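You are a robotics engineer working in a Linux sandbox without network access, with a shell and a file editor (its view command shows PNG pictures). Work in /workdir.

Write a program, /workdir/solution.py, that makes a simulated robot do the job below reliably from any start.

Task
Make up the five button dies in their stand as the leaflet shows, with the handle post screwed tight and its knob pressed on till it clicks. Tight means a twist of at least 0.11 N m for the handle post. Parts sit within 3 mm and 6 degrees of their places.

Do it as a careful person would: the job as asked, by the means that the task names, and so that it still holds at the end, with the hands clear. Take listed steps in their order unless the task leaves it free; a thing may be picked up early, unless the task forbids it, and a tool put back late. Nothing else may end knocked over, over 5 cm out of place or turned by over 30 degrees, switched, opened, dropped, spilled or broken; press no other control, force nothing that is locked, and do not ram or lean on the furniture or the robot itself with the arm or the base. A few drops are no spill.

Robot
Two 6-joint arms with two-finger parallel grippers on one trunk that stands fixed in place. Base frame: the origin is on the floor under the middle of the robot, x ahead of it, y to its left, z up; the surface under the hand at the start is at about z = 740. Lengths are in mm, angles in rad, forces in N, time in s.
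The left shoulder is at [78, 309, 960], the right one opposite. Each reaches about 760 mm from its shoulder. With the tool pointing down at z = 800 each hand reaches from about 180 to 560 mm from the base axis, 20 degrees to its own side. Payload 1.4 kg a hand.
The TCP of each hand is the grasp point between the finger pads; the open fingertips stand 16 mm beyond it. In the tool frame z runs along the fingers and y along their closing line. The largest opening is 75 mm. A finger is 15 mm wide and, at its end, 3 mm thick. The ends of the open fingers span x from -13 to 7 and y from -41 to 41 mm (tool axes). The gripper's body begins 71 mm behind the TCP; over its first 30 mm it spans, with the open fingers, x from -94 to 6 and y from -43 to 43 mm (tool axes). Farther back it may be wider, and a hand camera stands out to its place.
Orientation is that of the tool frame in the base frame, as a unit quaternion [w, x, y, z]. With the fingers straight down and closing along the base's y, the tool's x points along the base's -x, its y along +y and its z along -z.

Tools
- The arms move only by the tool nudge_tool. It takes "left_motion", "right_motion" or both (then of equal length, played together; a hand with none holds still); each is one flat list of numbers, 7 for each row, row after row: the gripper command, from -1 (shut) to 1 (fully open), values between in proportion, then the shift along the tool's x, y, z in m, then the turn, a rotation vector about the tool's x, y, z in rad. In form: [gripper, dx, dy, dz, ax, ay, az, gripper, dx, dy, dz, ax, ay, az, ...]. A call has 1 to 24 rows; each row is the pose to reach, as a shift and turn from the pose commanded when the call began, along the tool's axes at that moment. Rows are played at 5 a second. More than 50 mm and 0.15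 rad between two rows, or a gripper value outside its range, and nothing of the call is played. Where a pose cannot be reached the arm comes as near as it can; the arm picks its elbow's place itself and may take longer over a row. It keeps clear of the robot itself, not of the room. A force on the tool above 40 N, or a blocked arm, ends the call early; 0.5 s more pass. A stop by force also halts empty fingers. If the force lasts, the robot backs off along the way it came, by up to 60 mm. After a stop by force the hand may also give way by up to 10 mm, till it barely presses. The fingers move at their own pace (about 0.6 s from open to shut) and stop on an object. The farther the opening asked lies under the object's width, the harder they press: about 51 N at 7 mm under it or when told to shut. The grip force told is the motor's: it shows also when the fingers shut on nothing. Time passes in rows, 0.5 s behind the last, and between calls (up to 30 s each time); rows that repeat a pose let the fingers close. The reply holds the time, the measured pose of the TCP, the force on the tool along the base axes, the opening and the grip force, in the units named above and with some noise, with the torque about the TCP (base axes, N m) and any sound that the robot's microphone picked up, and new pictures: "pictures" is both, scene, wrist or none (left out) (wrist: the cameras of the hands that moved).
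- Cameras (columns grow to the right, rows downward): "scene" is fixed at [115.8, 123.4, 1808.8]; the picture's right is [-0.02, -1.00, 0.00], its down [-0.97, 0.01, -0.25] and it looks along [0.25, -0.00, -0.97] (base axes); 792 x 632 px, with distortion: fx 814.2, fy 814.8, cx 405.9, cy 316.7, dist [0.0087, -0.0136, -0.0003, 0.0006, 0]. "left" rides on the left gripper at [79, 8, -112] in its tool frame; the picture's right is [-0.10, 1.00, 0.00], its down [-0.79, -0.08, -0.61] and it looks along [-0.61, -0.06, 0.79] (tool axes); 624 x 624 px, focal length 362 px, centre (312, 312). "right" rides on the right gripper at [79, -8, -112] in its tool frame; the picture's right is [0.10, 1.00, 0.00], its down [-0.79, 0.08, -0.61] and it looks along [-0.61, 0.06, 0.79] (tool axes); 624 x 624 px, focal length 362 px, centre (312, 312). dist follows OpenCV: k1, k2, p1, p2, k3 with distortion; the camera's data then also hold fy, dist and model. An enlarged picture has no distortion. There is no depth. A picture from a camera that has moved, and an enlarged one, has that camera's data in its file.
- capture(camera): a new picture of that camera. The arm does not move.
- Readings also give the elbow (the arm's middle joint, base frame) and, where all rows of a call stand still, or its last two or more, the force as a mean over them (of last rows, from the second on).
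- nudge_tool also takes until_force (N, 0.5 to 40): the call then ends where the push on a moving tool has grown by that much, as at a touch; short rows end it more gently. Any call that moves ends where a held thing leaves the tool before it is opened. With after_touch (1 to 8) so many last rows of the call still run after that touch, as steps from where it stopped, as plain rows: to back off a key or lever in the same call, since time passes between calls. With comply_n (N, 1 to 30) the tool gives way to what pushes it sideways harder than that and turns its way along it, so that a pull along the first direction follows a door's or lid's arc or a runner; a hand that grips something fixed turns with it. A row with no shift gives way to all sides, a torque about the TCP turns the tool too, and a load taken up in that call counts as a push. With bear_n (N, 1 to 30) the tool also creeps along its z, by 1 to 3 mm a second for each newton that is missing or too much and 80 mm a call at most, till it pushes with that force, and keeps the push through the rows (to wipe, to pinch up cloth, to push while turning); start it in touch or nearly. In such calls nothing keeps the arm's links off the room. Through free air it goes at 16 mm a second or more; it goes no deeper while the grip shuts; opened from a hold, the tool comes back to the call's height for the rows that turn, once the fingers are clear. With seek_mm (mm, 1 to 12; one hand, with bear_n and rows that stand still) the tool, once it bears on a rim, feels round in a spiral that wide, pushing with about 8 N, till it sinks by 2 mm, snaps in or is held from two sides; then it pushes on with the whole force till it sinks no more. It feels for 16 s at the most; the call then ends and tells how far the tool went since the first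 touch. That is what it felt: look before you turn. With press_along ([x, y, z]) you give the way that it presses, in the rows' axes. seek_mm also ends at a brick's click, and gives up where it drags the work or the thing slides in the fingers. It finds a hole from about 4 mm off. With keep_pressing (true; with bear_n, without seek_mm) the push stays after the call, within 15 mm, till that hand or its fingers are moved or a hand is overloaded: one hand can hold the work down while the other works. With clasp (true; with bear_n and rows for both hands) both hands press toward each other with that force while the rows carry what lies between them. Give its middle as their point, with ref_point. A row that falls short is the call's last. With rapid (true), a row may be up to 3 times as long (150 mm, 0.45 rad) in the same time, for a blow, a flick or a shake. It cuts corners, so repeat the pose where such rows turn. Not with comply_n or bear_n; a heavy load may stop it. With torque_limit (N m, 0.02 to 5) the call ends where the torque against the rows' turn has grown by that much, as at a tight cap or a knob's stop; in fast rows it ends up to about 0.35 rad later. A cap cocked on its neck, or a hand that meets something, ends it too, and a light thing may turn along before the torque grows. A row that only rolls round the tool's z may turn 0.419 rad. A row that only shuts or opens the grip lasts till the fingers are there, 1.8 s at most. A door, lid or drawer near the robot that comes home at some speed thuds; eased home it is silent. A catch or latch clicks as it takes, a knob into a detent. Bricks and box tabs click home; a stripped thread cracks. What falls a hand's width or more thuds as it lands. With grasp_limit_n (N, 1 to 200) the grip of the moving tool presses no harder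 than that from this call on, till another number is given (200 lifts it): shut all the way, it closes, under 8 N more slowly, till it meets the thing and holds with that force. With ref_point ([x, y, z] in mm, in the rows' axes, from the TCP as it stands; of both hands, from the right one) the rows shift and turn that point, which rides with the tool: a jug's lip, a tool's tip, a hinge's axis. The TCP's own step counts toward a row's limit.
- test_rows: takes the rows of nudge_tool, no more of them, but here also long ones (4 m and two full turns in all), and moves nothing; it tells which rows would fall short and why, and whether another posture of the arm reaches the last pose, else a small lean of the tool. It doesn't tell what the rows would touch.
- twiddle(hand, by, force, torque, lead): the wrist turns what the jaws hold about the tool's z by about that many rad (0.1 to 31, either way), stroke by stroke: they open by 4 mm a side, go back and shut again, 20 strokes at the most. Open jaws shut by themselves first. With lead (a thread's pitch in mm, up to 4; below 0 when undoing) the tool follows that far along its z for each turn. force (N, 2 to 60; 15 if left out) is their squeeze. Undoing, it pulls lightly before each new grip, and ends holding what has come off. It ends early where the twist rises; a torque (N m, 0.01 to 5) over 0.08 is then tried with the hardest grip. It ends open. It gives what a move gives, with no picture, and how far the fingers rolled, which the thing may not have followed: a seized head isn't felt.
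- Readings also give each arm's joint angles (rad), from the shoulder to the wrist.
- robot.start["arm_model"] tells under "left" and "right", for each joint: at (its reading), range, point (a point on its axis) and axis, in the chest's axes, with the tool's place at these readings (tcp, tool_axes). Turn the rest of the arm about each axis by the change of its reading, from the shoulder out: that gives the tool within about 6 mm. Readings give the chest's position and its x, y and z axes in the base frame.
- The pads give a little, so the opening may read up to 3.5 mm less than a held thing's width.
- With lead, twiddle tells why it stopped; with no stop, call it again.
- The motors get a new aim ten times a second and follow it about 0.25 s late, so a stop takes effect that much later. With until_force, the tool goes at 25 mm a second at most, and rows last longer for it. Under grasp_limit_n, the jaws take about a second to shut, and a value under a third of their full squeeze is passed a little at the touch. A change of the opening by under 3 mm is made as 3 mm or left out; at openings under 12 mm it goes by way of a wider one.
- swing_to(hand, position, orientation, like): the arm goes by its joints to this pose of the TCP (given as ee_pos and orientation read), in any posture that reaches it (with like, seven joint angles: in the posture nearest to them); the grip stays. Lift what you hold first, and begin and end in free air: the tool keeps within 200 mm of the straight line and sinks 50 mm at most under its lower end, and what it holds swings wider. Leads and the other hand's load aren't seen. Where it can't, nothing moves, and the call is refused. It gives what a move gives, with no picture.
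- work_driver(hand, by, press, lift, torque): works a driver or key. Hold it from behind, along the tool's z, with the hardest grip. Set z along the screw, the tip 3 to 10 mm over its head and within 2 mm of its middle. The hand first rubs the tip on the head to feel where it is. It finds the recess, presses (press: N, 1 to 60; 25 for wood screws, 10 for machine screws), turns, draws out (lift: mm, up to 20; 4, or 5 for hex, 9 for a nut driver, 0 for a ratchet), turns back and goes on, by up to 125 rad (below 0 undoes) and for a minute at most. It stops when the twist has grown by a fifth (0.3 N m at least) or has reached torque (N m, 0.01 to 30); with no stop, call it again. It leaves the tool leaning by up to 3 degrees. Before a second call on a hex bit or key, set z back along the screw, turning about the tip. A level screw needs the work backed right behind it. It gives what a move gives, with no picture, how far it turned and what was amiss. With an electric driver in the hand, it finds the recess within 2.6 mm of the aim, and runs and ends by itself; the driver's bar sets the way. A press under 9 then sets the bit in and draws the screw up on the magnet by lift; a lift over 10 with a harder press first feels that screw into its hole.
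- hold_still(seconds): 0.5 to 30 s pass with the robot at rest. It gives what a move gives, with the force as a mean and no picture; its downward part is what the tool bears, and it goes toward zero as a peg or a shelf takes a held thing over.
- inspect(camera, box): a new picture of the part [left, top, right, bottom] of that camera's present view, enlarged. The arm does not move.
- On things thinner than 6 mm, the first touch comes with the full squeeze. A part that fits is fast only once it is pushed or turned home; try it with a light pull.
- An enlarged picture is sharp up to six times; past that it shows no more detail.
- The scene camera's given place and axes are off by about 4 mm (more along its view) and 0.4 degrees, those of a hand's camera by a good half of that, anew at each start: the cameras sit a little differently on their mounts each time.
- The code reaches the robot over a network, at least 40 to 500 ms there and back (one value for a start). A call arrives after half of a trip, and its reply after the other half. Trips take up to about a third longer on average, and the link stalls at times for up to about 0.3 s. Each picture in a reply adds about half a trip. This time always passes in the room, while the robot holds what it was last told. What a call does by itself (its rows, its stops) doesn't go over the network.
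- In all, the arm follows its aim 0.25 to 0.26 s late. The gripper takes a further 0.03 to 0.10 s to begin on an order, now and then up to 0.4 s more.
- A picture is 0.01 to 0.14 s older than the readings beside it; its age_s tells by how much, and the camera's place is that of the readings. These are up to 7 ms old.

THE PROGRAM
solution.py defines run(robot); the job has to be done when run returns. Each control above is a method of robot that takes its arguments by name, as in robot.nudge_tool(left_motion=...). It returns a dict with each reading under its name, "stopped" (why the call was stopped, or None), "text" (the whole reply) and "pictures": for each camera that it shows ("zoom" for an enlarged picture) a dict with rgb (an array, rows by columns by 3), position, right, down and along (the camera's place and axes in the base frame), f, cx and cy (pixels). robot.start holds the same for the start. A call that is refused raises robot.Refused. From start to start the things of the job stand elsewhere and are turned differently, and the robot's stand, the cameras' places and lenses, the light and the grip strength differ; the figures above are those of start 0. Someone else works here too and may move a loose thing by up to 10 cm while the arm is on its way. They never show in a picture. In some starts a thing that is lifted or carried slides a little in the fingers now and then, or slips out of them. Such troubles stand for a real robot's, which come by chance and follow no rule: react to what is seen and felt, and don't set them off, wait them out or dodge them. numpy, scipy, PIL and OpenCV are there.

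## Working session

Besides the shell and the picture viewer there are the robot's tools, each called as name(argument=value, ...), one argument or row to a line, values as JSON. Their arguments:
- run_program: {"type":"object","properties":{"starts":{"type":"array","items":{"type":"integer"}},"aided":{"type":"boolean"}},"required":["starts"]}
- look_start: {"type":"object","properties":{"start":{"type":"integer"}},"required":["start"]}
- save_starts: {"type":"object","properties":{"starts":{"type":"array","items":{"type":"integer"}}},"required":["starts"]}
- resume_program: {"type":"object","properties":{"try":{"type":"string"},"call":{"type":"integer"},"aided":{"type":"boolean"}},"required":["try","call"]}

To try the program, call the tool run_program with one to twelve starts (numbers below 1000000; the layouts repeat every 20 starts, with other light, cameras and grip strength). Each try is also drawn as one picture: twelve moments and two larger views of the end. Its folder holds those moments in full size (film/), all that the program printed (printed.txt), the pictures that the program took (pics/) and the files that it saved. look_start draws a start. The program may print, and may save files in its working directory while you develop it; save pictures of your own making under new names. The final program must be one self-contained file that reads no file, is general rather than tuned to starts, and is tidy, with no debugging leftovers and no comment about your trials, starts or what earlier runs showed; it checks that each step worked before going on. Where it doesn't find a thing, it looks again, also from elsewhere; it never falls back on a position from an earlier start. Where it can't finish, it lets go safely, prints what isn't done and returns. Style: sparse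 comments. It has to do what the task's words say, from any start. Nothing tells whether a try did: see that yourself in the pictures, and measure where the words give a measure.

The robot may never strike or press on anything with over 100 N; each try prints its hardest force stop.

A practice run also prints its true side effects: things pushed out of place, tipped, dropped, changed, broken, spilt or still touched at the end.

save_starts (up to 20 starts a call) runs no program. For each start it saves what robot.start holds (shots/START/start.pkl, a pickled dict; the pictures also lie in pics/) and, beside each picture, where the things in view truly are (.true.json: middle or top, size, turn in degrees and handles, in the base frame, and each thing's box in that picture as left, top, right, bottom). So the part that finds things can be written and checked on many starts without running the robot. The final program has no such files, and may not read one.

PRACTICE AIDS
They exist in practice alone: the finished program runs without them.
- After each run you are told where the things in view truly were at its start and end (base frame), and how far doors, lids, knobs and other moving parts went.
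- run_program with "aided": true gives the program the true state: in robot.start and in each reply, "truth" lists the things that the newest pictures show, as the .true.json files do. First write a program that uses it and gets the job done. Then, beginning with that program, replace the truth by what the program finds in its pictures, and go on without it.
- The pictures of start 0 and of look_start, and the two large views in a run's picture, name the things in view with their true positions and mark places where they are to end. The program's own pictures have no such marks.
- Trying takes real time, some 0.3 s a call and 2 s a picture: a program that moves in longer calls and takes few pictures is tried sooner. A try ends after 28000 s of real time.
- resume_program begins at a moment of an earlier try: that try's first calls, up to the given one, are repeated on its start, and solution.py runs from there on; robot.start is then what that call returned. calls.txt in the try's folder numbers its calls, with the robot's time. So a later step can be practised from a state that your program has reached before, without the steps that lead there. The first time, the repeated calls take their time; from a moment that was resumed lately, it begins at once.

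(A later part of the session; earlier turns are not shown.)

```bash
cd /workdir && cat cal2.py && cat kin.py && cat mont.py && cat solution.py
```

```text
import pickle,sys,json
exec(open('src/a_core.py').read()); exec(open('src/b_shapes.py').read())
from mont import mont
np.set_printoptions(suppress=True,linewidth=200,precision=2)
par=dict(R=65.,top=24.,sock=38.,ring=8.,od=4.8,cham=-1.4,bore=-2.7,cd=1.2,oc=.5,studr=3.7,studz=38.,disc=97.,dc=2.5,dcz=2.5,
 D0=38.1,D1=33.02,D2=27.94,D3=22.86,D4=19.05,
 a_stem=-3.,a_z=13.,a_c=1.,a_cz=1.,a_h=28.,a_in=2.,
 s_od=4.,s_c=.5,s_h=30.,s_in=1.5,s_b=.5,s_cz=1.,
 p_b=0.,p_z=20.,p_r=3.,p_z2=32.,p_t=-.5,p_h=37.,
 h_f=12.5,h_fz=14.,h_r=13.,h_z1=64.,h_r2=9.,h_z2=78.,h_r3=11.,h_z3=88.,h_p=5.,h_h=100.)
def shapes(p):
    S={}
    st=[Solid([(0,0,0),(p['disc'],0,0),(p['disc'],p['top']-p['dcz'],0),(p['disc']-p['dc'],p['top'],0),(0,p['top'],0)]),
        Solid([(p['studr'],p['top'],0),(p['studr'],p['studz'],1),(0,p['studz'],0)])]
    for i in range(5):
        r=p['D%d'%i]/2
        st.append(Solid([(r+p['ring'],p['top'],1),(r+p['od'],p['top'],1),(r+p['od'],p['sock']-p['oc'],0),(r+p['od']-p['oc'],p['sock'],1),(r+p['cham'],p['sock'],1),(r+p['bore'],p['sock']-p['cd'],1),(r+p['bore'],p['top'],0)],bore=r+p['bore'],at=polar(p['R'],-i*72*DEG)))
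        S['a%d'%i]=[Solid([(0,0,0),(r+p['a_stem'],0,1),(r+p['a_stem'],p['a_z'],0),(r,p['a_z'],1),(r,p['a_h']-p['a_cz'],1),(r-p['a_c'],p['a_h'],1),(r-p['a_in'],p['a_h'],i>2),(0,p['a_h'],0)])]
        S['s%d'%i]=[Solid([(r+p['s_b'],0,0),(r+p['s_od'],0,1),(r+p['s_od'],p['s_h']-p['s_c'],1),(r+p['s_od']-p['s_c'],p['s_h'],0),(r+p['s_in'],p['s_h'],1),(r+p['s_b'],p['s_h']-p['s_cz'],1),(r+p['s_b'],0,0)],bore=r+p['s_b'])]
        S['p%d'%i]=[Solid([(0,0,0),(r+p['p_b'],0,1),(r+p['p_b'],p['p_z'],0),(r+p['p_r'],p['p_z'],1),(r+p['p_r'],p['p_z2'],0),(r+p['p_t'],p['p_h'],1),(0,p['p_h'],0)])]
    S['stand']=st
    S['post']=[Solid([(0,0,0),(p['h_f'],0,1),(p['h_f'],p['h_fz'],0),(p['h_r'],p['h_fz']+.01,1),(p['h_r'],p['h_z1'],0),(p['h_r2'],p['h_z2'],0),(p['h_r3'],p['h_z3'],1),(p['h_p'],p['h_z3'],1),(p['h_p'],p['h_h']-1,0),(p['h_p']-1,p['h_h'],1),(0,p['h_h'],0)])]
    return S
def key(n):
    w=n.split()
    if w[-1]=='stand': return 'stand'
    if w[-1]=='post': return 'post'
    if w[-1]=='plunger': return 'p%d'%['black','blue','red','green','yellow'].index(w[0])
    return w[-1][0]+str(['largest','large','medium','small','smallest'].index(w[0]))
def feats(pic,cam,S,poses,px=6):
    out=[]
    for k,ps in poses.items():
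        q=(ps.p-cam.p)@cam.R
        if q[2]<30: continue
        eye=ps.inv()(cam.p)
        for j,s in enumerate(S[k]):
            P,T=s.lines(eye,px*q[2]/pic.f); W=ps(P); uv=pic.project(W,cam); ok=pic.free(uv)&((W-cam.p)@cam.R[:,2]>30)
            if not ok.any(): continue
            W,uv,T,P=W[ok],uv[ok],T[ok],P[ok]; h=np.zeros(len(W),bool)
            for k2,p2 in poses.items():
                if np.linalg.norm(p2.p-ps.p)<150:
                    iv=p2.inv()
                    for s2 in S[k2]: h|=s2.hides(iv(W),iv(cam.p))
            t=unit(pic.project(W+.1*T@ps.R.T,cam)-uv)
            if (~h).any(): out.append((k,j,W[~h],uv[~h],np.c_[t[:,1],-t[:,0]][~h],P[~h]))
    return out
def draw(pic,cam,S,poses,s=1):
    im=cv2.resize(pic.rgb[:,:,::-1].astype(np.uint8),None,fx=s,fy=s,interpolation=cv2.INTER_CUBIC)
    for f in feats(pic,cam,S,poses):
        for u in f[3]: cv2.circle(im,tuple(np.rint(((u+.5)*s-.5)*16).astype(int)),20,(255,0,255),-1,cv2.LINE_AA,4)
    return im
def coarse(pic,cam,S,poses,W=60):
    F=feats(pic,cam,S,poses); P,uv,n=[np.concatenate([f[i] for f in F])[::2] for i in (2,3,4)]; c=uv.mean(0)
    g=np.stack(np.meshgrid(*[np.arange(-W,W+1,3)]*2),-1).reshape(-1,2); best=(-1,)
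    for a in np.arange(-6,7,2)*DEG:
      for s in (.94,.97,1,1.03,1.06):
        Q=rot([0,0,a])[:2,:2]; u=(uv-c)@Q.T*s+c
        sc=pic.edge_score(u[None]+g[:,None],(n@Q.T)[None],3).mean(1); i=sc.argmax()
        if sc[i]>best[0]: best=(sc[i],u+g[i])
    u=best[1]
    for it in range(4):
        r=(u-pic.project(P,cam)).T.ravel(); N=np.repeat(np.eye(2),len(P),0); PP=np.r_[P,P]; G=pic.slope(PP,N,cam)
        J=-np.c_[G,np.cross(PP-cam.p,G)]; cam=cam.moved(np.linalg.solve(J.T@J+np.diag([1]*3+[1e4]*3),J.T@r))
    return cam
def refine(pic,cam,S,poses,reaches=(10,8,6,4,3,2,2)):
    for w in reaches:
        F=feats(pic,cam,S,poses); P,uv,n=[np.concatenate([f[i] for f in F]) for i in (2,3,4)]
        r,q=pic.edges(uv,n,w); G=pic.slope(P,n,cam); J=-np.c_[G,np.cross(P-cam.p,G)]; d=np.zeros(6)
        for k in range(5):
            W=q/(1+((r-J@d)/(w/3))**2); d=np.linalg.solve(J.T@(J*W[:,None])+np.diag([.01]*3+[100]*3),J.T@(W*r))
        cam=cam.moved(d)
    return cam,np.average(np.abs(r-J@d),weights=W),q.mean()
def truth_poses(things):
    poses={}
    for t in things:
        k=key(t['name']); poses[k]=Pose(t['centre'][:2]+[t['foot_top_z'][0]],rot([0,0,(t['yaw']+162)*DEG]) if k=='stand' else None)
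    return poses
if __name__=='__main__':
    L=pickle.load(open('runs/005_start0/log.pkl','rb'))
    poses=truth_poses(json.load(open('shots/0/pics/000_scene.true.json'))['things']); poses['post']=Pose([466,-181,744]); p0=dict(poses)
    S=shapes(par); V=[]
    for l in L:
        if l['s'] not in l['r']['pictures']: continue
        pic=Picture(l['r']['pictures'][l['s']])
        mask=np.zeros((624,624),np.uint8)
        for poly in ([(200,250),(228,250),(230,470),(30,470)],[(388,245),(420,245),(600,440),(405,440)],[(0,420),(624,420),(624,624),(0,624)]): cv2.fillPoly(mask,[np.array(poly)],1)
        pic.blocked=mask
        cam=coarse(pic,pic.pose,S,poses); cam,e,q=refine(pic,cam,S,poses); d=cam.minus(pic.pose); print(d[:3],d[3:]/DEG,round(e,2),round(q,2))
        Z=[]
        for t,z in l['zooms']:
            zp=Picture(z); s=zp.f/pic.f; M=np.array([[s,0,zp.centre[0]-s*pic.centre[0]],[0,s,zp.centre[1]-s*pic.centre[1]]]); zp.blocked=cv2.warpAffine(mask,M,(624,624)); zp.tag=t; Z.append(zp)
        V.append([cam,[pic]+Z]); pic.cache={}
    names=list(par); ks=[k for k in poses if k!='stand']; n0=len(names); n1=n0+2*len(ks); N=n1+6*len(V); par0=dict(par)
    sig=np.array([.02 if n in('top','a_h','s_h','p_h','h_h','disc') else .05 if n[0]=='D' else 2 for n in names]); sig[names.index('top')]=1.
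    for it,wmm in enumerate([2,2,1.5,1.5,1,1,.7,.7,.5,.5,.4,.4]):
        S=shapes(par); dS=[]
        for n in names:
            p=dict(par); p[n]+=1e-3; dS.append(shapes(p))
        H=np.zeros((N,N)); b=np.zeros(N); E=[]
        for vi,(cam,pics) in enumerate(V):
            for pic in pics:
                for k,j,W,uv,n,P in feats(pic,cam,S,poses):
                    s=S[k][j]; w=max(2,wmm*pic.f/np.linalg.norm(W[0]-cam.p))
                    r,q=pic.edges(uv,n,w); G=pic.slope(W,n,cam); J=np.zeros((len(r),N))
                    J[:,n1+6*vi:n1+6*vi+6]=-np.c_[G,np.cross(W-cam.p,G)]
                    if k!='stand': J[:,n0+2*ks.index(k):n0+2*ks.index(k)+2]=G[:,:2]
                    Q=P-s.at; rz=np.c_[np.hypot(Q[:,0],Q[:,1]),Q[:,2]]; A=s.profile[:-1,:2]; B=np.diff(s.profile[:,:2],axis=0)
                    t=np.clip(((rz[:,None]-A)*B).sum(2)/((B*B).sum(1)+1e-12),0,1); seg=np.linalg.norm(A+t[...,None]*B-rz[:,None],axis=2).argmin(1); t=t[np.arange(len(t)),seg][:,None]
                    Gl=G@poses[k].R; gr=(Gl[:,:2]*Q[:,:2]).sum(1)/rz[:,0]
                    for m,d in enumerate(dS):
                        dp=(d[k][j].profile-s.profile)[:,:2]*1e3; da=(d[k][j].at-s.at)*1e3
                        if dp.any() or da.any():
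                            x=dp[seg]*(1-t)+dp[seg+1]*t; J[:,m]=x[:,0]*gr+x[:,1]*Gl[:,2]+Gl@da
                    wt=q/(1+(r/(w/3))**2)*.2; H+=J.T@(J*wt[:,None]); b+=J.T@(wt*r); E.append(np.average(np.abs(r),weights=wt+1e-9))
                pic.cache={}
        pr=np.r_[1/sig**2,np.full(2*len(ks),1/.35**2),np.full(6*len(V),1e-3)]
        x0=np.r_[[par0[n]-par[n] for n in names],np.concatenate([(p0[k].p-poses[k].p)[:2] for k in ks]),np.zeros(6*len(V))]
        d=np.linalg.solve(H+np.diag(pr),b+pr*x0)
        for m,n in enumerate(names): par[n]+=d[m]
        for m,k in enumerate(ks): poses[k]=poses[k].moved(np.r_[d[n0+2*m:n0+2*m+2],0])
        for vi in range(len(V)): V[vi][0]=V[vi][0].moved(d[n1+6*vi:n1+6*vi+6])
        print(it,np.mean(E).round(3),np.abs(d[:n0]).max().round(2))
    print({k:round(float(v),2) for k,v in par.items()}); S=shapes(par)
    sel=[(0,1),(0,5),(3,3),(3,6),(5,1),(5,3),(5,4),(8,2),(8,4),(8,6),(7,6),(8,3)]
    mont([draw(V[a][1][b],V[a][0],S,poses) for a,b in sel],'v/a.png',4,490)
    pickle.dump(par,open('cal2.pkl','wb'))
import numpy as np,pickle
from scipy.spatial.transform import Rotation as Rot
def rv(v): return Rot.from_rotvec(v).as_matrix()
class Kin:
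    def __init__(s,st,side):
        m=st['arm_model'][side]
        s.at=np.array(m['at']);s.rng=np.array(m['range']);s.pt=np.array(m['point'])+[0,0,960];s.ax=np.array(m['axis'])
        s.tcp=np.array(m['tcp'])+[0,0,960];s.R=np.array(m['tool_axes']).T
    def fk(s,q):
        R=np.eye(3);t=np.zeros(3);P=[];A=[]
        for i in range(7):
            P.append(R@s.pt[i]+t);A.append(R@s.ax[i])
            Ri=rv(s.ax[i]*(q[i]-s.at[i]))
            t=t+R@(s.pt[i]-Ri@s.pt[i]);R=R@Ri
        return R@s.tcp+t,R@s.R,np.array(P),np.array(A)
    def ik(s,p,R,q=None):
        q=s.at.copy() if q is None else q.copy()
        for it in range(60):
            p0,R0,P,A=s.fk(q)
            e=np.r_[p-p0,200*Rot.from_matrix(R@R0.T).as_rotvec()]
            if np.abs(e).max()<.05: return q,True
            J=np.vstack([np.cross(A,p0-P).T,200*A.T])
            d=J.T@np.linalg.solve(J@J.T+25*np.eye(6),e)
            d*=min(1,.4/np.abs(d).max())
            q=np.clip(q+d,s.rng[:,0],s.rng[:,1])
        return q,False
def pose(yaw,pitch):
    return rv([0,0,yaw])@rv([0,-pitch,0])@np.diag([-1.,1,-1])
if __name__=='__main__':
    st=pickle.load(open('shots/0/start.pkl','rb'))
    k=Kin(st,'left')
    p,R,P,A=k.fk(np.array([0,0,0,np.pi/2,np.pi/2,np.pi/2,0]));print(p.round(1),R.round(3),P.round(1),A.round(3),sep='\n')
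    k2=Kin(st,'right')
    p,R,P,A=k2.fk(np.array([0,0,0,np.pi/2,np.pi/2,np.pi/2,0]));print(p.round(1),R.round(3),P.round(1),A.round(3),sep='\n')
    for z in (770,820,880):
      for pitch in (-10,0,10,20,30):
        o=[]
        for yaw in (0,30,60,90,110):
            ok=[r for r in range(100,700,10) if k.ik(np.array([60+r,300,z]),pose(np.radians(yaw),np.radians(pitch)))[1]]
            o.append((ok[0],ok[-1]) if ok else None)
        print(z,pitch,o)
import cv2,sys,numpy as np,os
def mont(ims,out,cols=4,w=480,labels=None):
    T=[]
    for i,im in enumerate(ims):
        lab=labels[i] if labels else ''
        if isinstance(im,str): lab=lab or os.path.basename(im); im=cv2.imread(im)
        s=w/max(im.shape[:2]); im=cv2.resize(im,None,fx=s,fy=s,interpolation=cv2.INTER_AREA if s<1 else cv2.INTER_CUBIC)
        c=np.zeros((w,w,3),np.uint8); c[:im.shape[0],:im.shape[1]]=im[:w,:w]
        cv2.putText(c,str(lab),(4,16),0,.55,(0,0,0),3);cv2.putText(c,str(lab),(4,16),0,.55,(0,255,255),1); T.append(c)
    while len(T)%cols: T.append(np.zeros((w,w,3),np.uint8))
    cv2.imwrite(out,np.vstack([np.hstack(T[i:i+cols]) for i in range(0,len(T),cols)]))
if __name__=='__main__': mont(sys.argv[4:],sys.argv[1],int(sys.argv[2]),int(sys.argv[3]))
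import sys; sys.path.insert(0,'/workdir')
from kin import *
np.set_printoptions(suppress=True,linewidth=200,precision=1)
def meas(r,s):
    q=r[s+'_orientation']; return np.array(r[s+'_ee_pos'],float),Rot.from_quat([q[1],q[2],q[3],q[0]]).as_matrix()
def run(robot):
    s='left'; K=Kin(robot.start,s); cmd=[meas(robot.start,s)]; I=[0,1,3,4,5,6]
    def rows(L,**k):
        p0,R0=cmd[0]; out=[]
        for p,R in L: out+=[1,*(R0.T@(p-p0)/1000),*Rot.from_matrix(R0.T@R).as_rotvec()]
        r=robot.nudge_tool(left_motion=[float(x) for x in out],**k); cmd[0]=L[-1]; return r
    def line(p,R,n):
        p0,R0=cmd[0]; w=Rot.from_matrix(R@R0.T).as_rotvec()
        return [(p0+(p-p0)*i/n,rv(w*i/n)@R0) for i in range(1,n+1)]
    P=np.array([375,142,850.]); R=pose(np.radians(-25),np.radians(15)); rows(line(P,R,16))
    rng=np.random.default_rng(0); T=np.array([[.9,-.44,0],[.44,.9,0],[0,0,1]])
    def trial(name,f,n=8):
        E=[]
        for k in range(n):
            p=P+np.r_[rng.uniform(-2,2,3)]; r=rows(f(p)); E.append(T@(meas(r,s)[0]-p))
        E=np.array(E); print(name,'mean',E.mean(0),'std',E.std(0).round(2).tolist())
    trial('direct',lambda p:[(p,R)])
    for up,n in ((20,2),(20,4),(20,10),(14,14)):
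        trial(f'down{up},{n}',lambda p:[(p+[0,0,up],R)]*3+[(p+np.array([1,3,up])*(1-i/n),R) for i in range(1,n+1)])
    def dither(p,A,per,n,end=.0):
        q,_=K.ik(p,R); L=[]
        for i in range(n):
            a=(1-(1-end)*i/n)*(1 if (i//per)%2 else -1)
            L.append(K.fk(q+a*np.array(A)*1e-3)[:2])
        return L+[(p,R)]
    for A,per,end in (([8,18,0,18,-18,8,12],1,.2),([8,18,0,18,-18,8,12],2,.2),([12,30,0,30,-30,12,16],1,0),([6,14,0,14,-14,6,10],2,.3)):
        trial(f'dither{A},{per}',lambda p:dither(p,A,per,22,end))
    for j in (0,1,3,4,5):
        r=rows(dither(P,[8,18,0,18,-18,8,12],2,22,.2)); q,_=K.ik(P,R); p0=meas(r,s)[0]; _,_,Pt,A=K.fk(q); v=np.cross(A[j],P-Pt[j])*1e-3; o=[]
        for u in list(range(2,26,2))+list(range(22,-12,-2)):
            d=np.zeros(7); d[j]=u*1e-3; r=rows([K.fk(q+d)[:2]]); o.append(round(float((meas(r,s)[0]-p0)@v/(v@v)),1))
        print('joint',j,np.linalg.norm(v).round(2),o)
```

View /workdir/start0/pics/000_scene.png

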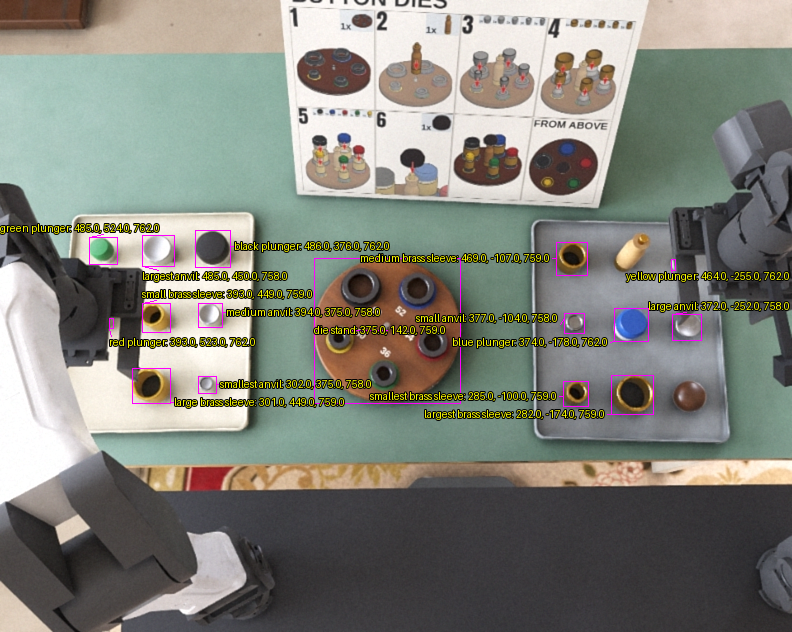

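```bash
cd /workdir && python3 mont.py v/a.png 4 490 $(for i in 0 1 2 3 4 5 6 7 8 9 10 11; do echo shots/$i/pics/000_scene.png; done) && python3 mont.py v/b.png 4 490 $(for i in 0 1 2 3; do echo shots/$i/pics/000_left.png; done) $(for i in 0 1 2 3; do echo shots/$i/pics/000_right.png; done); cat cal3.py cal4.py; cat runs/006_start0/calls.txt | head -20; ls runs/006_start0/pics | head -50
```

```text
exec(open('cal2.py').read().split("if __name__")[0])
from kin import Kin
par=pickle.load(open('cal2.pkl','rb')); par.update(sock=38,oc=.6,R=64.1,top=24.2,cham=-1.6,cd=1.1,h_z1=60,h_r2=9,h_z2=74); S=shapes(par)
mask=np.zeros((624,624),np.uint8)
for poly in ([(200,250),(228,250),(230,470),(30,470)],[(388,245),(420,245),(600,440),(405,440)],[(0,420),(624,420),(624,624),(0,624)]): cv2.fillPoly(mask,[np.array(poly)],1)
OUT={}
for st in (0,1,11):
    L=pickle.load(open(f'runs/006_start{st}/log.pkl','rb')); poses=truth_poses(pickle.load(open(f'runs/006_start{st}/truth.pkl','rb'))); O=[]
    for l in L:
        pic=Picture(l['r']['pictures'][l['s']]); pic.blocked=mask
        cam=coarse(pic,pic.pose,S,poses); cam,e,q=refine(pic,cam,S,poses,(10,8,6,4,3,2,2,2,2))
        O.append((l['s'],np.array(l['r'][l['s']+'_joint angles']),(pic.pose.p,pic.pose.R),(cam.p,cam.R),e,q,l['r'][l['s']+'_ee_pos']))
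    OUT[st]=O
pickle.dump(OUT,open('cal3.pkl','wb'))
Z=[z['rgb'][:,:,::-1] for st in (0,1,11) for l in pickle.load(open(f'runs/006_start{st}/log.pkl','rb')) for t,z in l['zooms']]
mont(Z,'v/a.png',5,380)
exec(open('src/a_core.py').read())
import pickle
from kin import Kin
np.set_printoptions(suppress=True,linewidth=200,precision=1)
OUT=pickle.load(open('cal3.pkl','rb')); I=[0,1,3,4,5,6]
for st,O in OUT.items():
    s0=pickle.load(open(f'shots/{st}/start.pkl','rb'))
    print('start',st)
    for i,(s,q,a,b,e,ql,tcp) in enumerate(O):
        a,b=Pose(*a),Pose(*b); k=Kin(s0,s); p,R,P,A=k.fk(q)
        d=b.minus(a); dt=(b@a.inv())(tcp)-tcp
        J=np.vstack([np.cross(A,a.p-P).T,A.T])[:,I]
        if st==0 or i%3==0: print(s[0],i,q[I].round(2).tolist(),'tcp',dt,'rot',d[3:]/DEG,'dq',np.linalg.solve(J,d)*1000,round(e,2),round(ql,2))
1 3.3 s nudge_tool
2 5.4 s nudge_tool
3 7.0 s nudge_tool
4 8.6 s nudge_tool
5 10.3 s nudge_tool
6 11.9 s nudge_tool
7 13.5 s nudge_tool
8 15.2 s nudge_tool
9 16.8 s nudge_tool
10 18.4 s nudge_tool
11 20.1 s nudge_tool
12 21.7 s nudge_tool
13 23.4 s nudge_tool
14 25.0 s nudge_tool
15 26.6 s nudge_tool
16 28.3 s nudge_tool
17 29.9 s nudge_tool
18 31.6 s nudge_tool
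19 33.2 s nudge_tool
20 34.8 s nudge_tool
000_left.json
000_left.png
000_right.json
000_right.png
000_scene.json
000_scene.png
001_left.json
001_left.png
002_left.json
002_left.png
004_left.json
004_left.png
005_left.json
005_left.png
006_left.json
006_left.png
007_left.json
007_left.png
009_left.json
009_left.png
010_left.json
010_left.png
011_left.json
011_left.png
012_left.json
012_left.png
014_left.json
014_left.png
015_left.json
015_left.png
016_left.json
016_left.png
017_left.json
017_left.png
019_left.json
019_left.png
020_left.json
020_left.png
021_left.json
021_left.png
022_left.json
022_left.png
024_left.json
024_left.png
025_left.json
025_left.png
026_left.json
026_left.png
028_left.json
028_left.png
```

View /workdir/v/a.png

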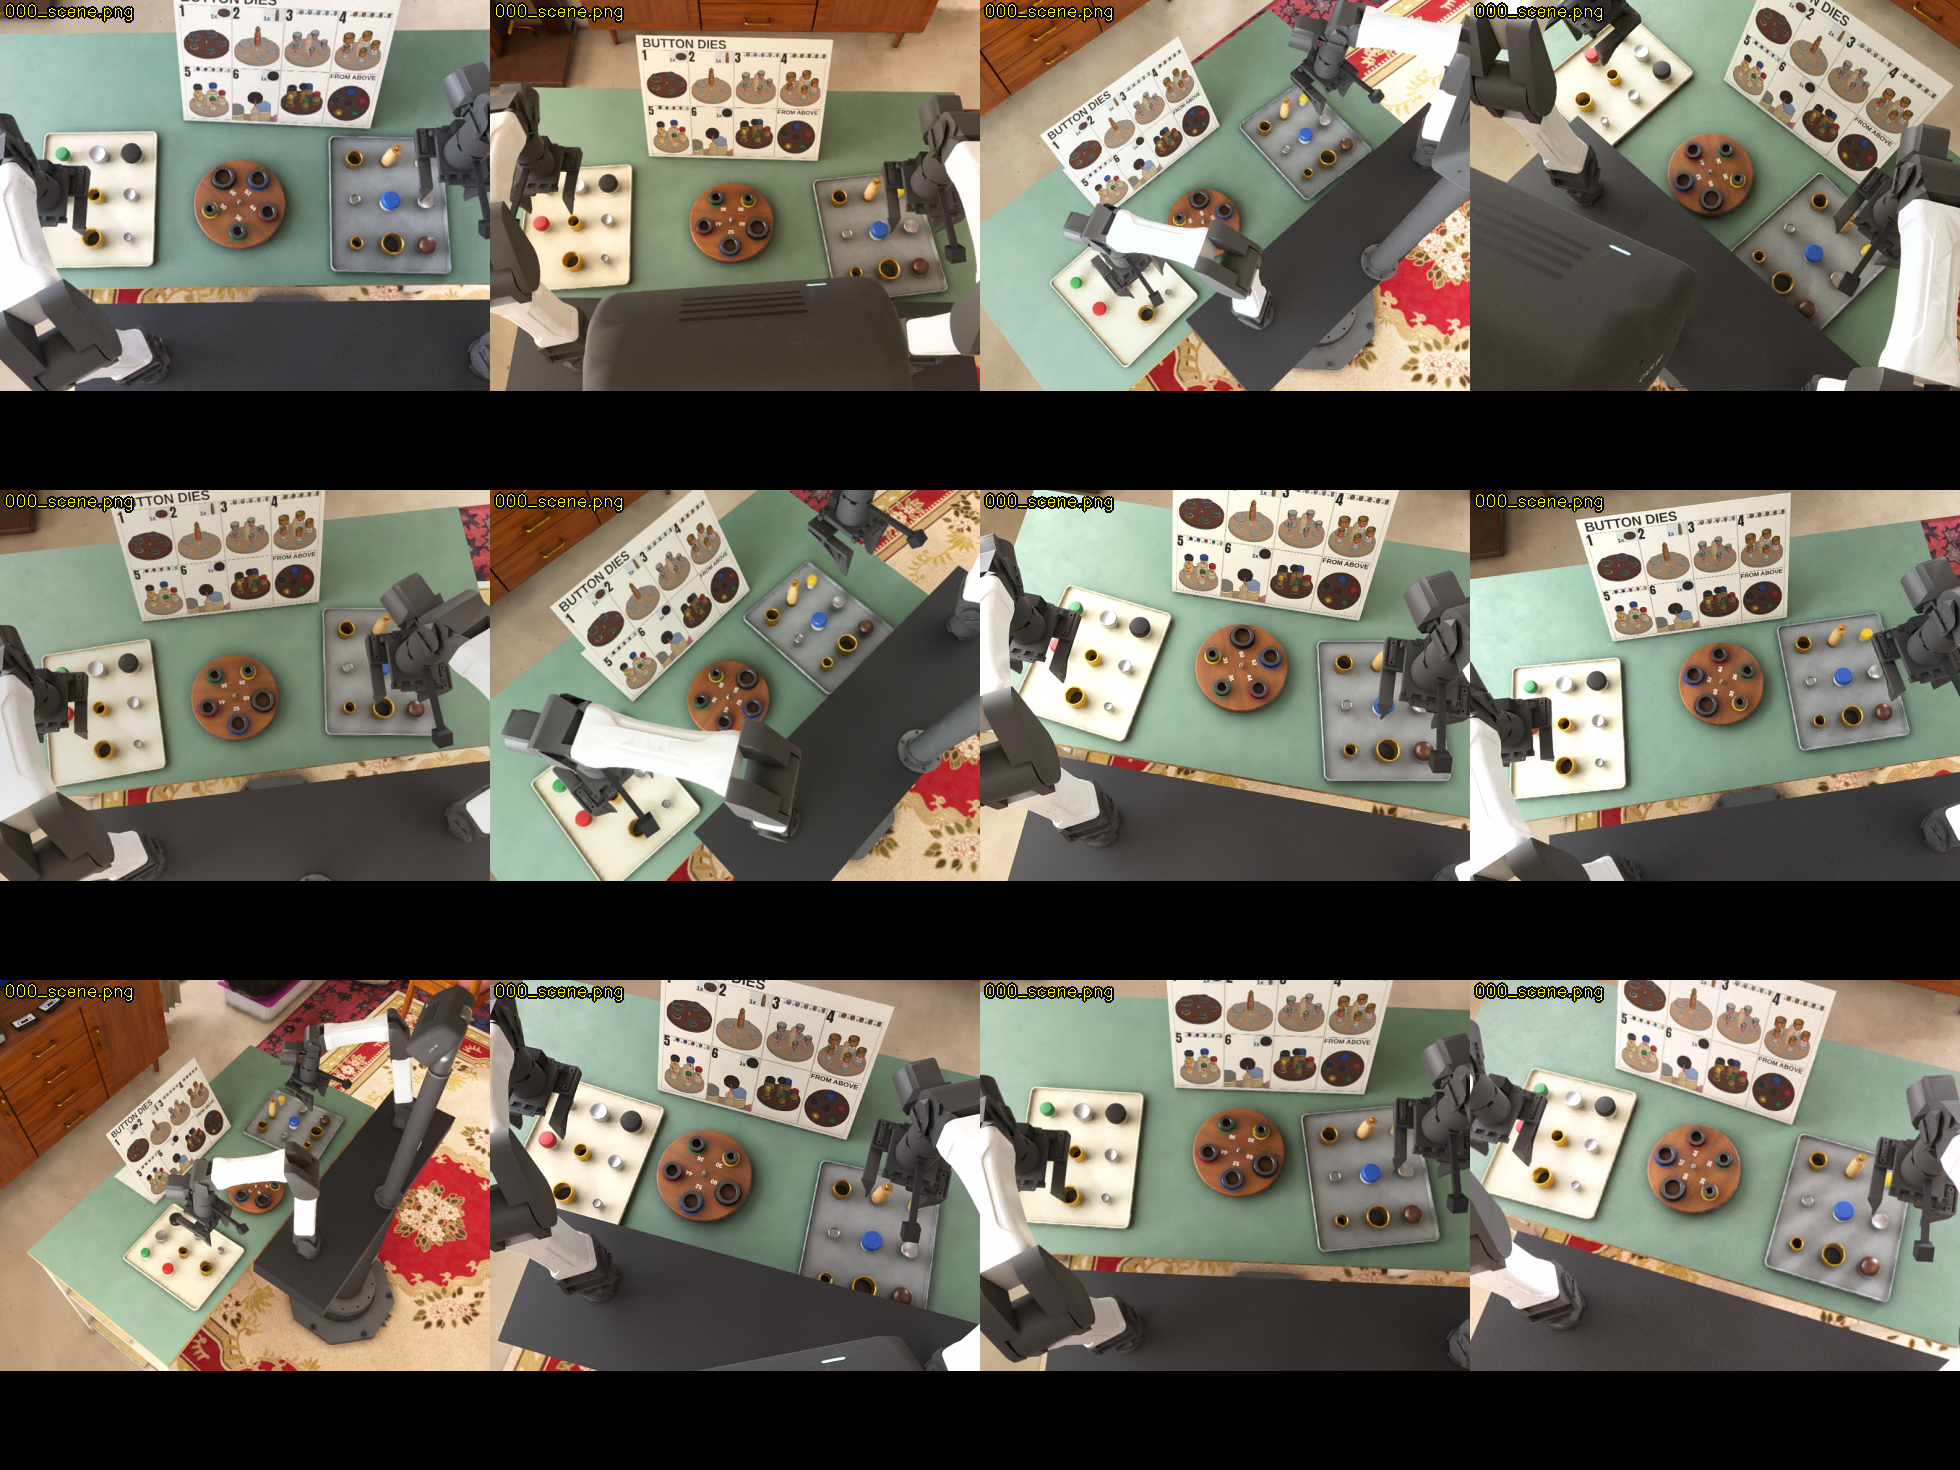

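View /workdir/v/b.png

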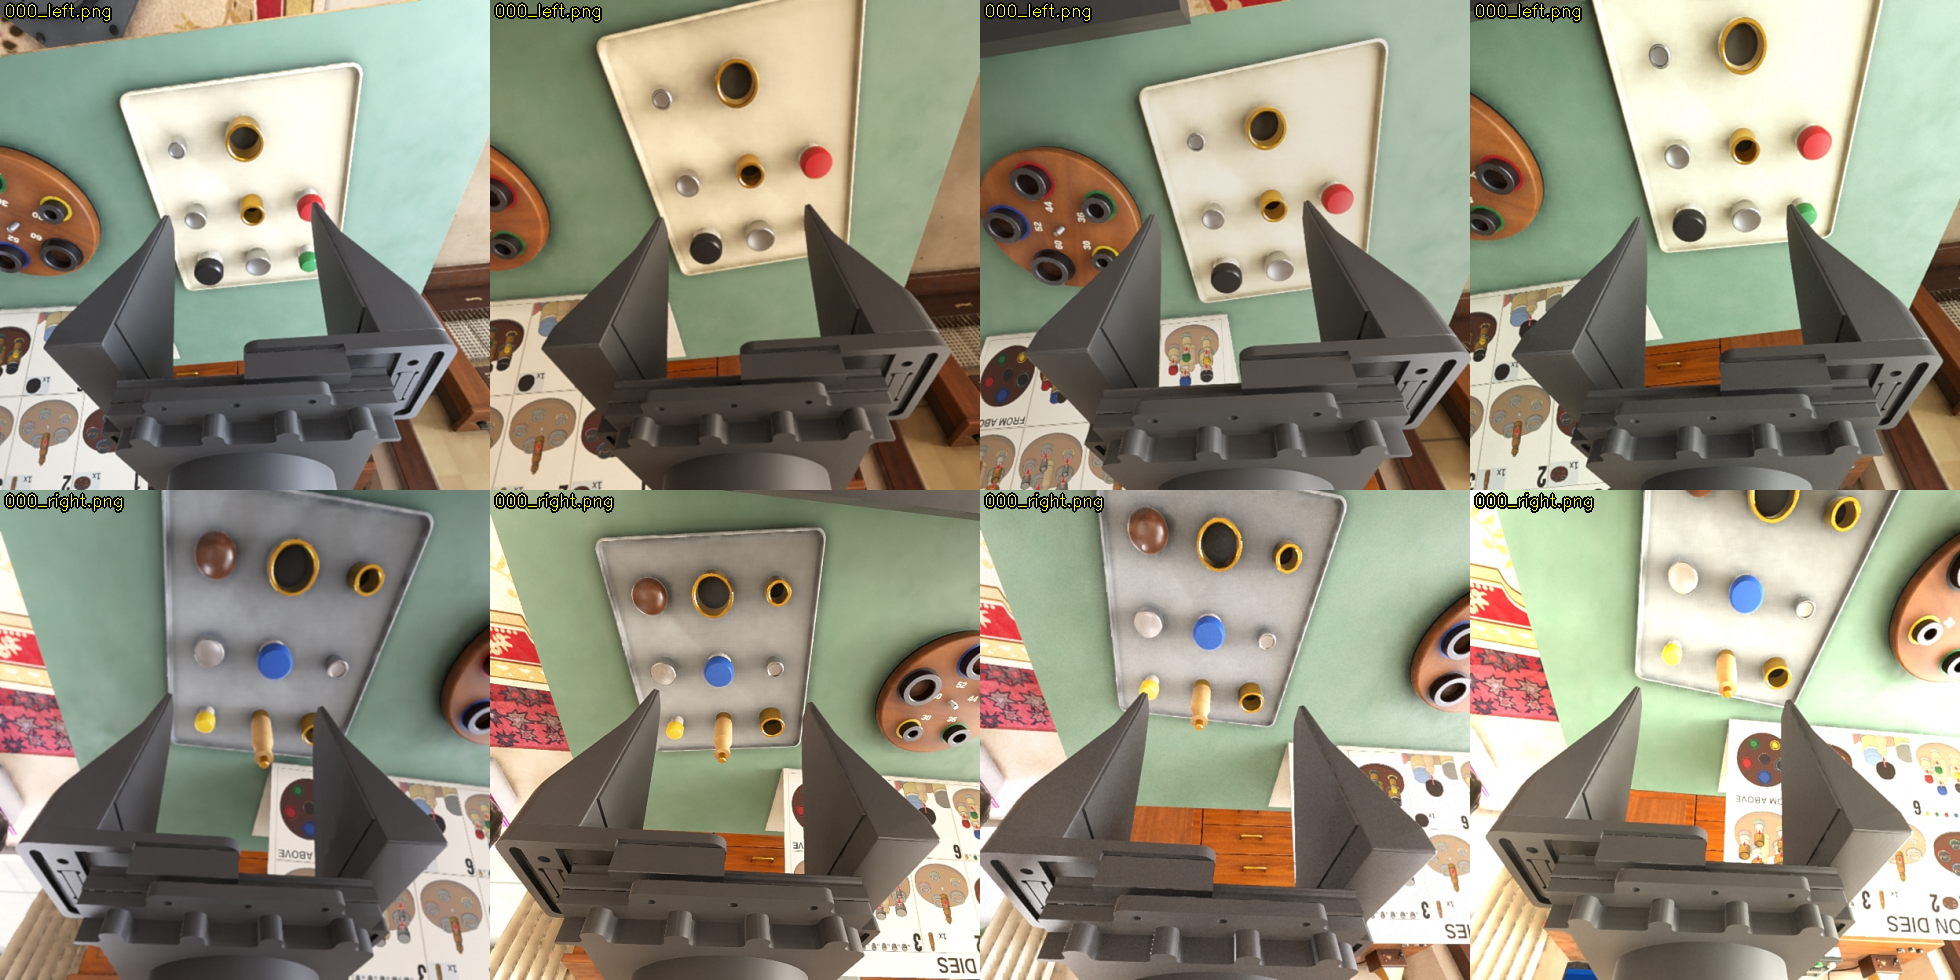

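```bash
cd /workdir && ls runs/005_start0/pics/*.png | head -80 | tr '\n' ' '; ls runs/004_start0/pics/*.png | tr '\n' ' '; ls runs/003_start0/pics/*.png | tr '\n' ' '; python3 mont.py v/a.png 4 490 $(ls runs/006_start11/pics/*_left.png | sed -n '2p;4p;6p;8p;10p;12p') $(ls runs/006_start11/pics/*_right.png | sed -n '2p;4p;6p;8p;10p;12p')
```

```text
runs/005_start0/pics/000_left.png runs/005_start0/pics/000_right.png runs/005_start0/pics/000_scene.png runs/005_start0/pics/001_left.png runs/005_start0/pics/002_zoom.png runs/005_start0/pics/003_zoom.png runs/005_start0/pics/004_zoom.png runs/005_start0/pics/006_zoom.png runs/005_start0/pics/007_zoom.png runs/005_start0/pics/008_zoom.png runs/005_start0/pics/009_left.png runs/005_start0/pics/010_zoom.png runs/005_start0/pics/012_zoom.png runs/005_start0/pics/013_zoom.png runs/005_start0/pics/014_zoom.png runs/005_start0/pics/015_zoom.png runs/005_start0/pics/016_zoom.png runs/005_start0/pics/017_left.png runs/005_start0/pics/019_zoom.png runs/005_start0/pics/020_zoom.png runs/005_start0/pics/021_zoom.png runs/005_start0/pics/022_zoom.png runs/005_start0/pics/023_zoom.png runs/005_start0/pics/024_zoom.png runs/005_start0/pics/025_left.png runs/005_start0/pics/027_zoom.png runs/005_start0/pics/028_zoom.png runs/005_start0/pics/029_zoom.png runs/005_start0/pics/030_zoom.png runs/005_start0/pics/031_zoom.png runs/005_start0/pics/032_zoom.png runs/005_start0/pics/035_left.png runs/005_start0/pics/036_zoom.png runs/005_start0/pics/037_zoom.png runs/005_start0/pics/038_zoom.png runs/005_start0/pics/039_zoom.png runs/005_start0/pics/040_zoom.png runs/005_start0/pics/042_zoom.png runs/005_start0/pics/043_left.png runs/005_start0/pics/044_zoom.png runs/005_start0/pics/045_zoom.png runs/005_start0/pics/046_zoom.png runs/005_start0/pics/047_zoom.png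 runs/005_start0/pics/049_zoom.png runs/005_start0/pics/050_left.png runs/005_start0/pics/051_zoom.png runs/005_start0/pics/052_zoom.png runs/005_start0/pics/054_zoom.png runs/005_start0/pics/055_zoom.png runs/005_start0/pics/056_zoom.png runs/005_start0/pics/057_zoom.png runs/005_start0/pics/060_right.png runs/005_start0/pics/061_zoom.png runs/005_start0/pics/062_zoom.png runs/005_start0/pics/063_zoom.png runs/005_start0/pics/064_zoom.png runs/005_start0/pics/065_zoom.png runs/005_start0/pics/066_zoom.png runs/005_start0/pics/068_right.png runs/005_start0/pics/069_zoom.png runs/005_start0/pics/070_zoom.png runs/005_start0/pics/071_zoom.png runs/005_start0/pics/072_zoom.png runs/005_start0/pics/073_zoom.png runs/005_start0/pics/075_zoom.png runs/005_start0/pics/076_right.png runs/005_start0/pics/077_zoom.png runs/005_start0/pics/078_zoom.png runs/005_start0/pics/079_zoom.png runs/005_start0/pics/081_zoom.png runs/004_start0/pics/000_left.png runs/004_start0/pics/000_right.png runs/004_start0/pics/000_scene.png runs/004_start0/pics/002_left.png runs/004_start0/pics/003_left.png runs/004_start0/pics/047_left.png runs/004_start0/pics/048_left.png runs/004_start0/pics/050_left.png runs/004_start0/pics/050_scene.png runs/004_start0/pics/051_left.png runs/004_start0/pics/052_left.png runs/004_start0/pics/053_left.png runs/004_start0/pics/056_left.png runs/004_start0/pics/057_left.png runs/004_start0/pics/059_left.png runs/004_start0/pics/059_scene.png runs/004_start0/pics/060_right.png runs/004_start0/pics/061_right.png runs/004_start0/pics/062_right.png runs/004_start0/pics/062_scene.png runs/003_start0/pics/000_left.png runs/003_start0/pics/000_right.png runs/003_start0/pics/000_scene.png runs/003_start0/pics/001_zoom.png runs/003_start0/pics/002_zoom.png runs/003_start0/pics/003_zoom.png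 runs/003_start0/pics/004_zoom.png runs/003_start0/pics/005_zoom.png runs/003_start0/pics/006_zoom.png runs/003_start0/pics/007_zoom.png 
```

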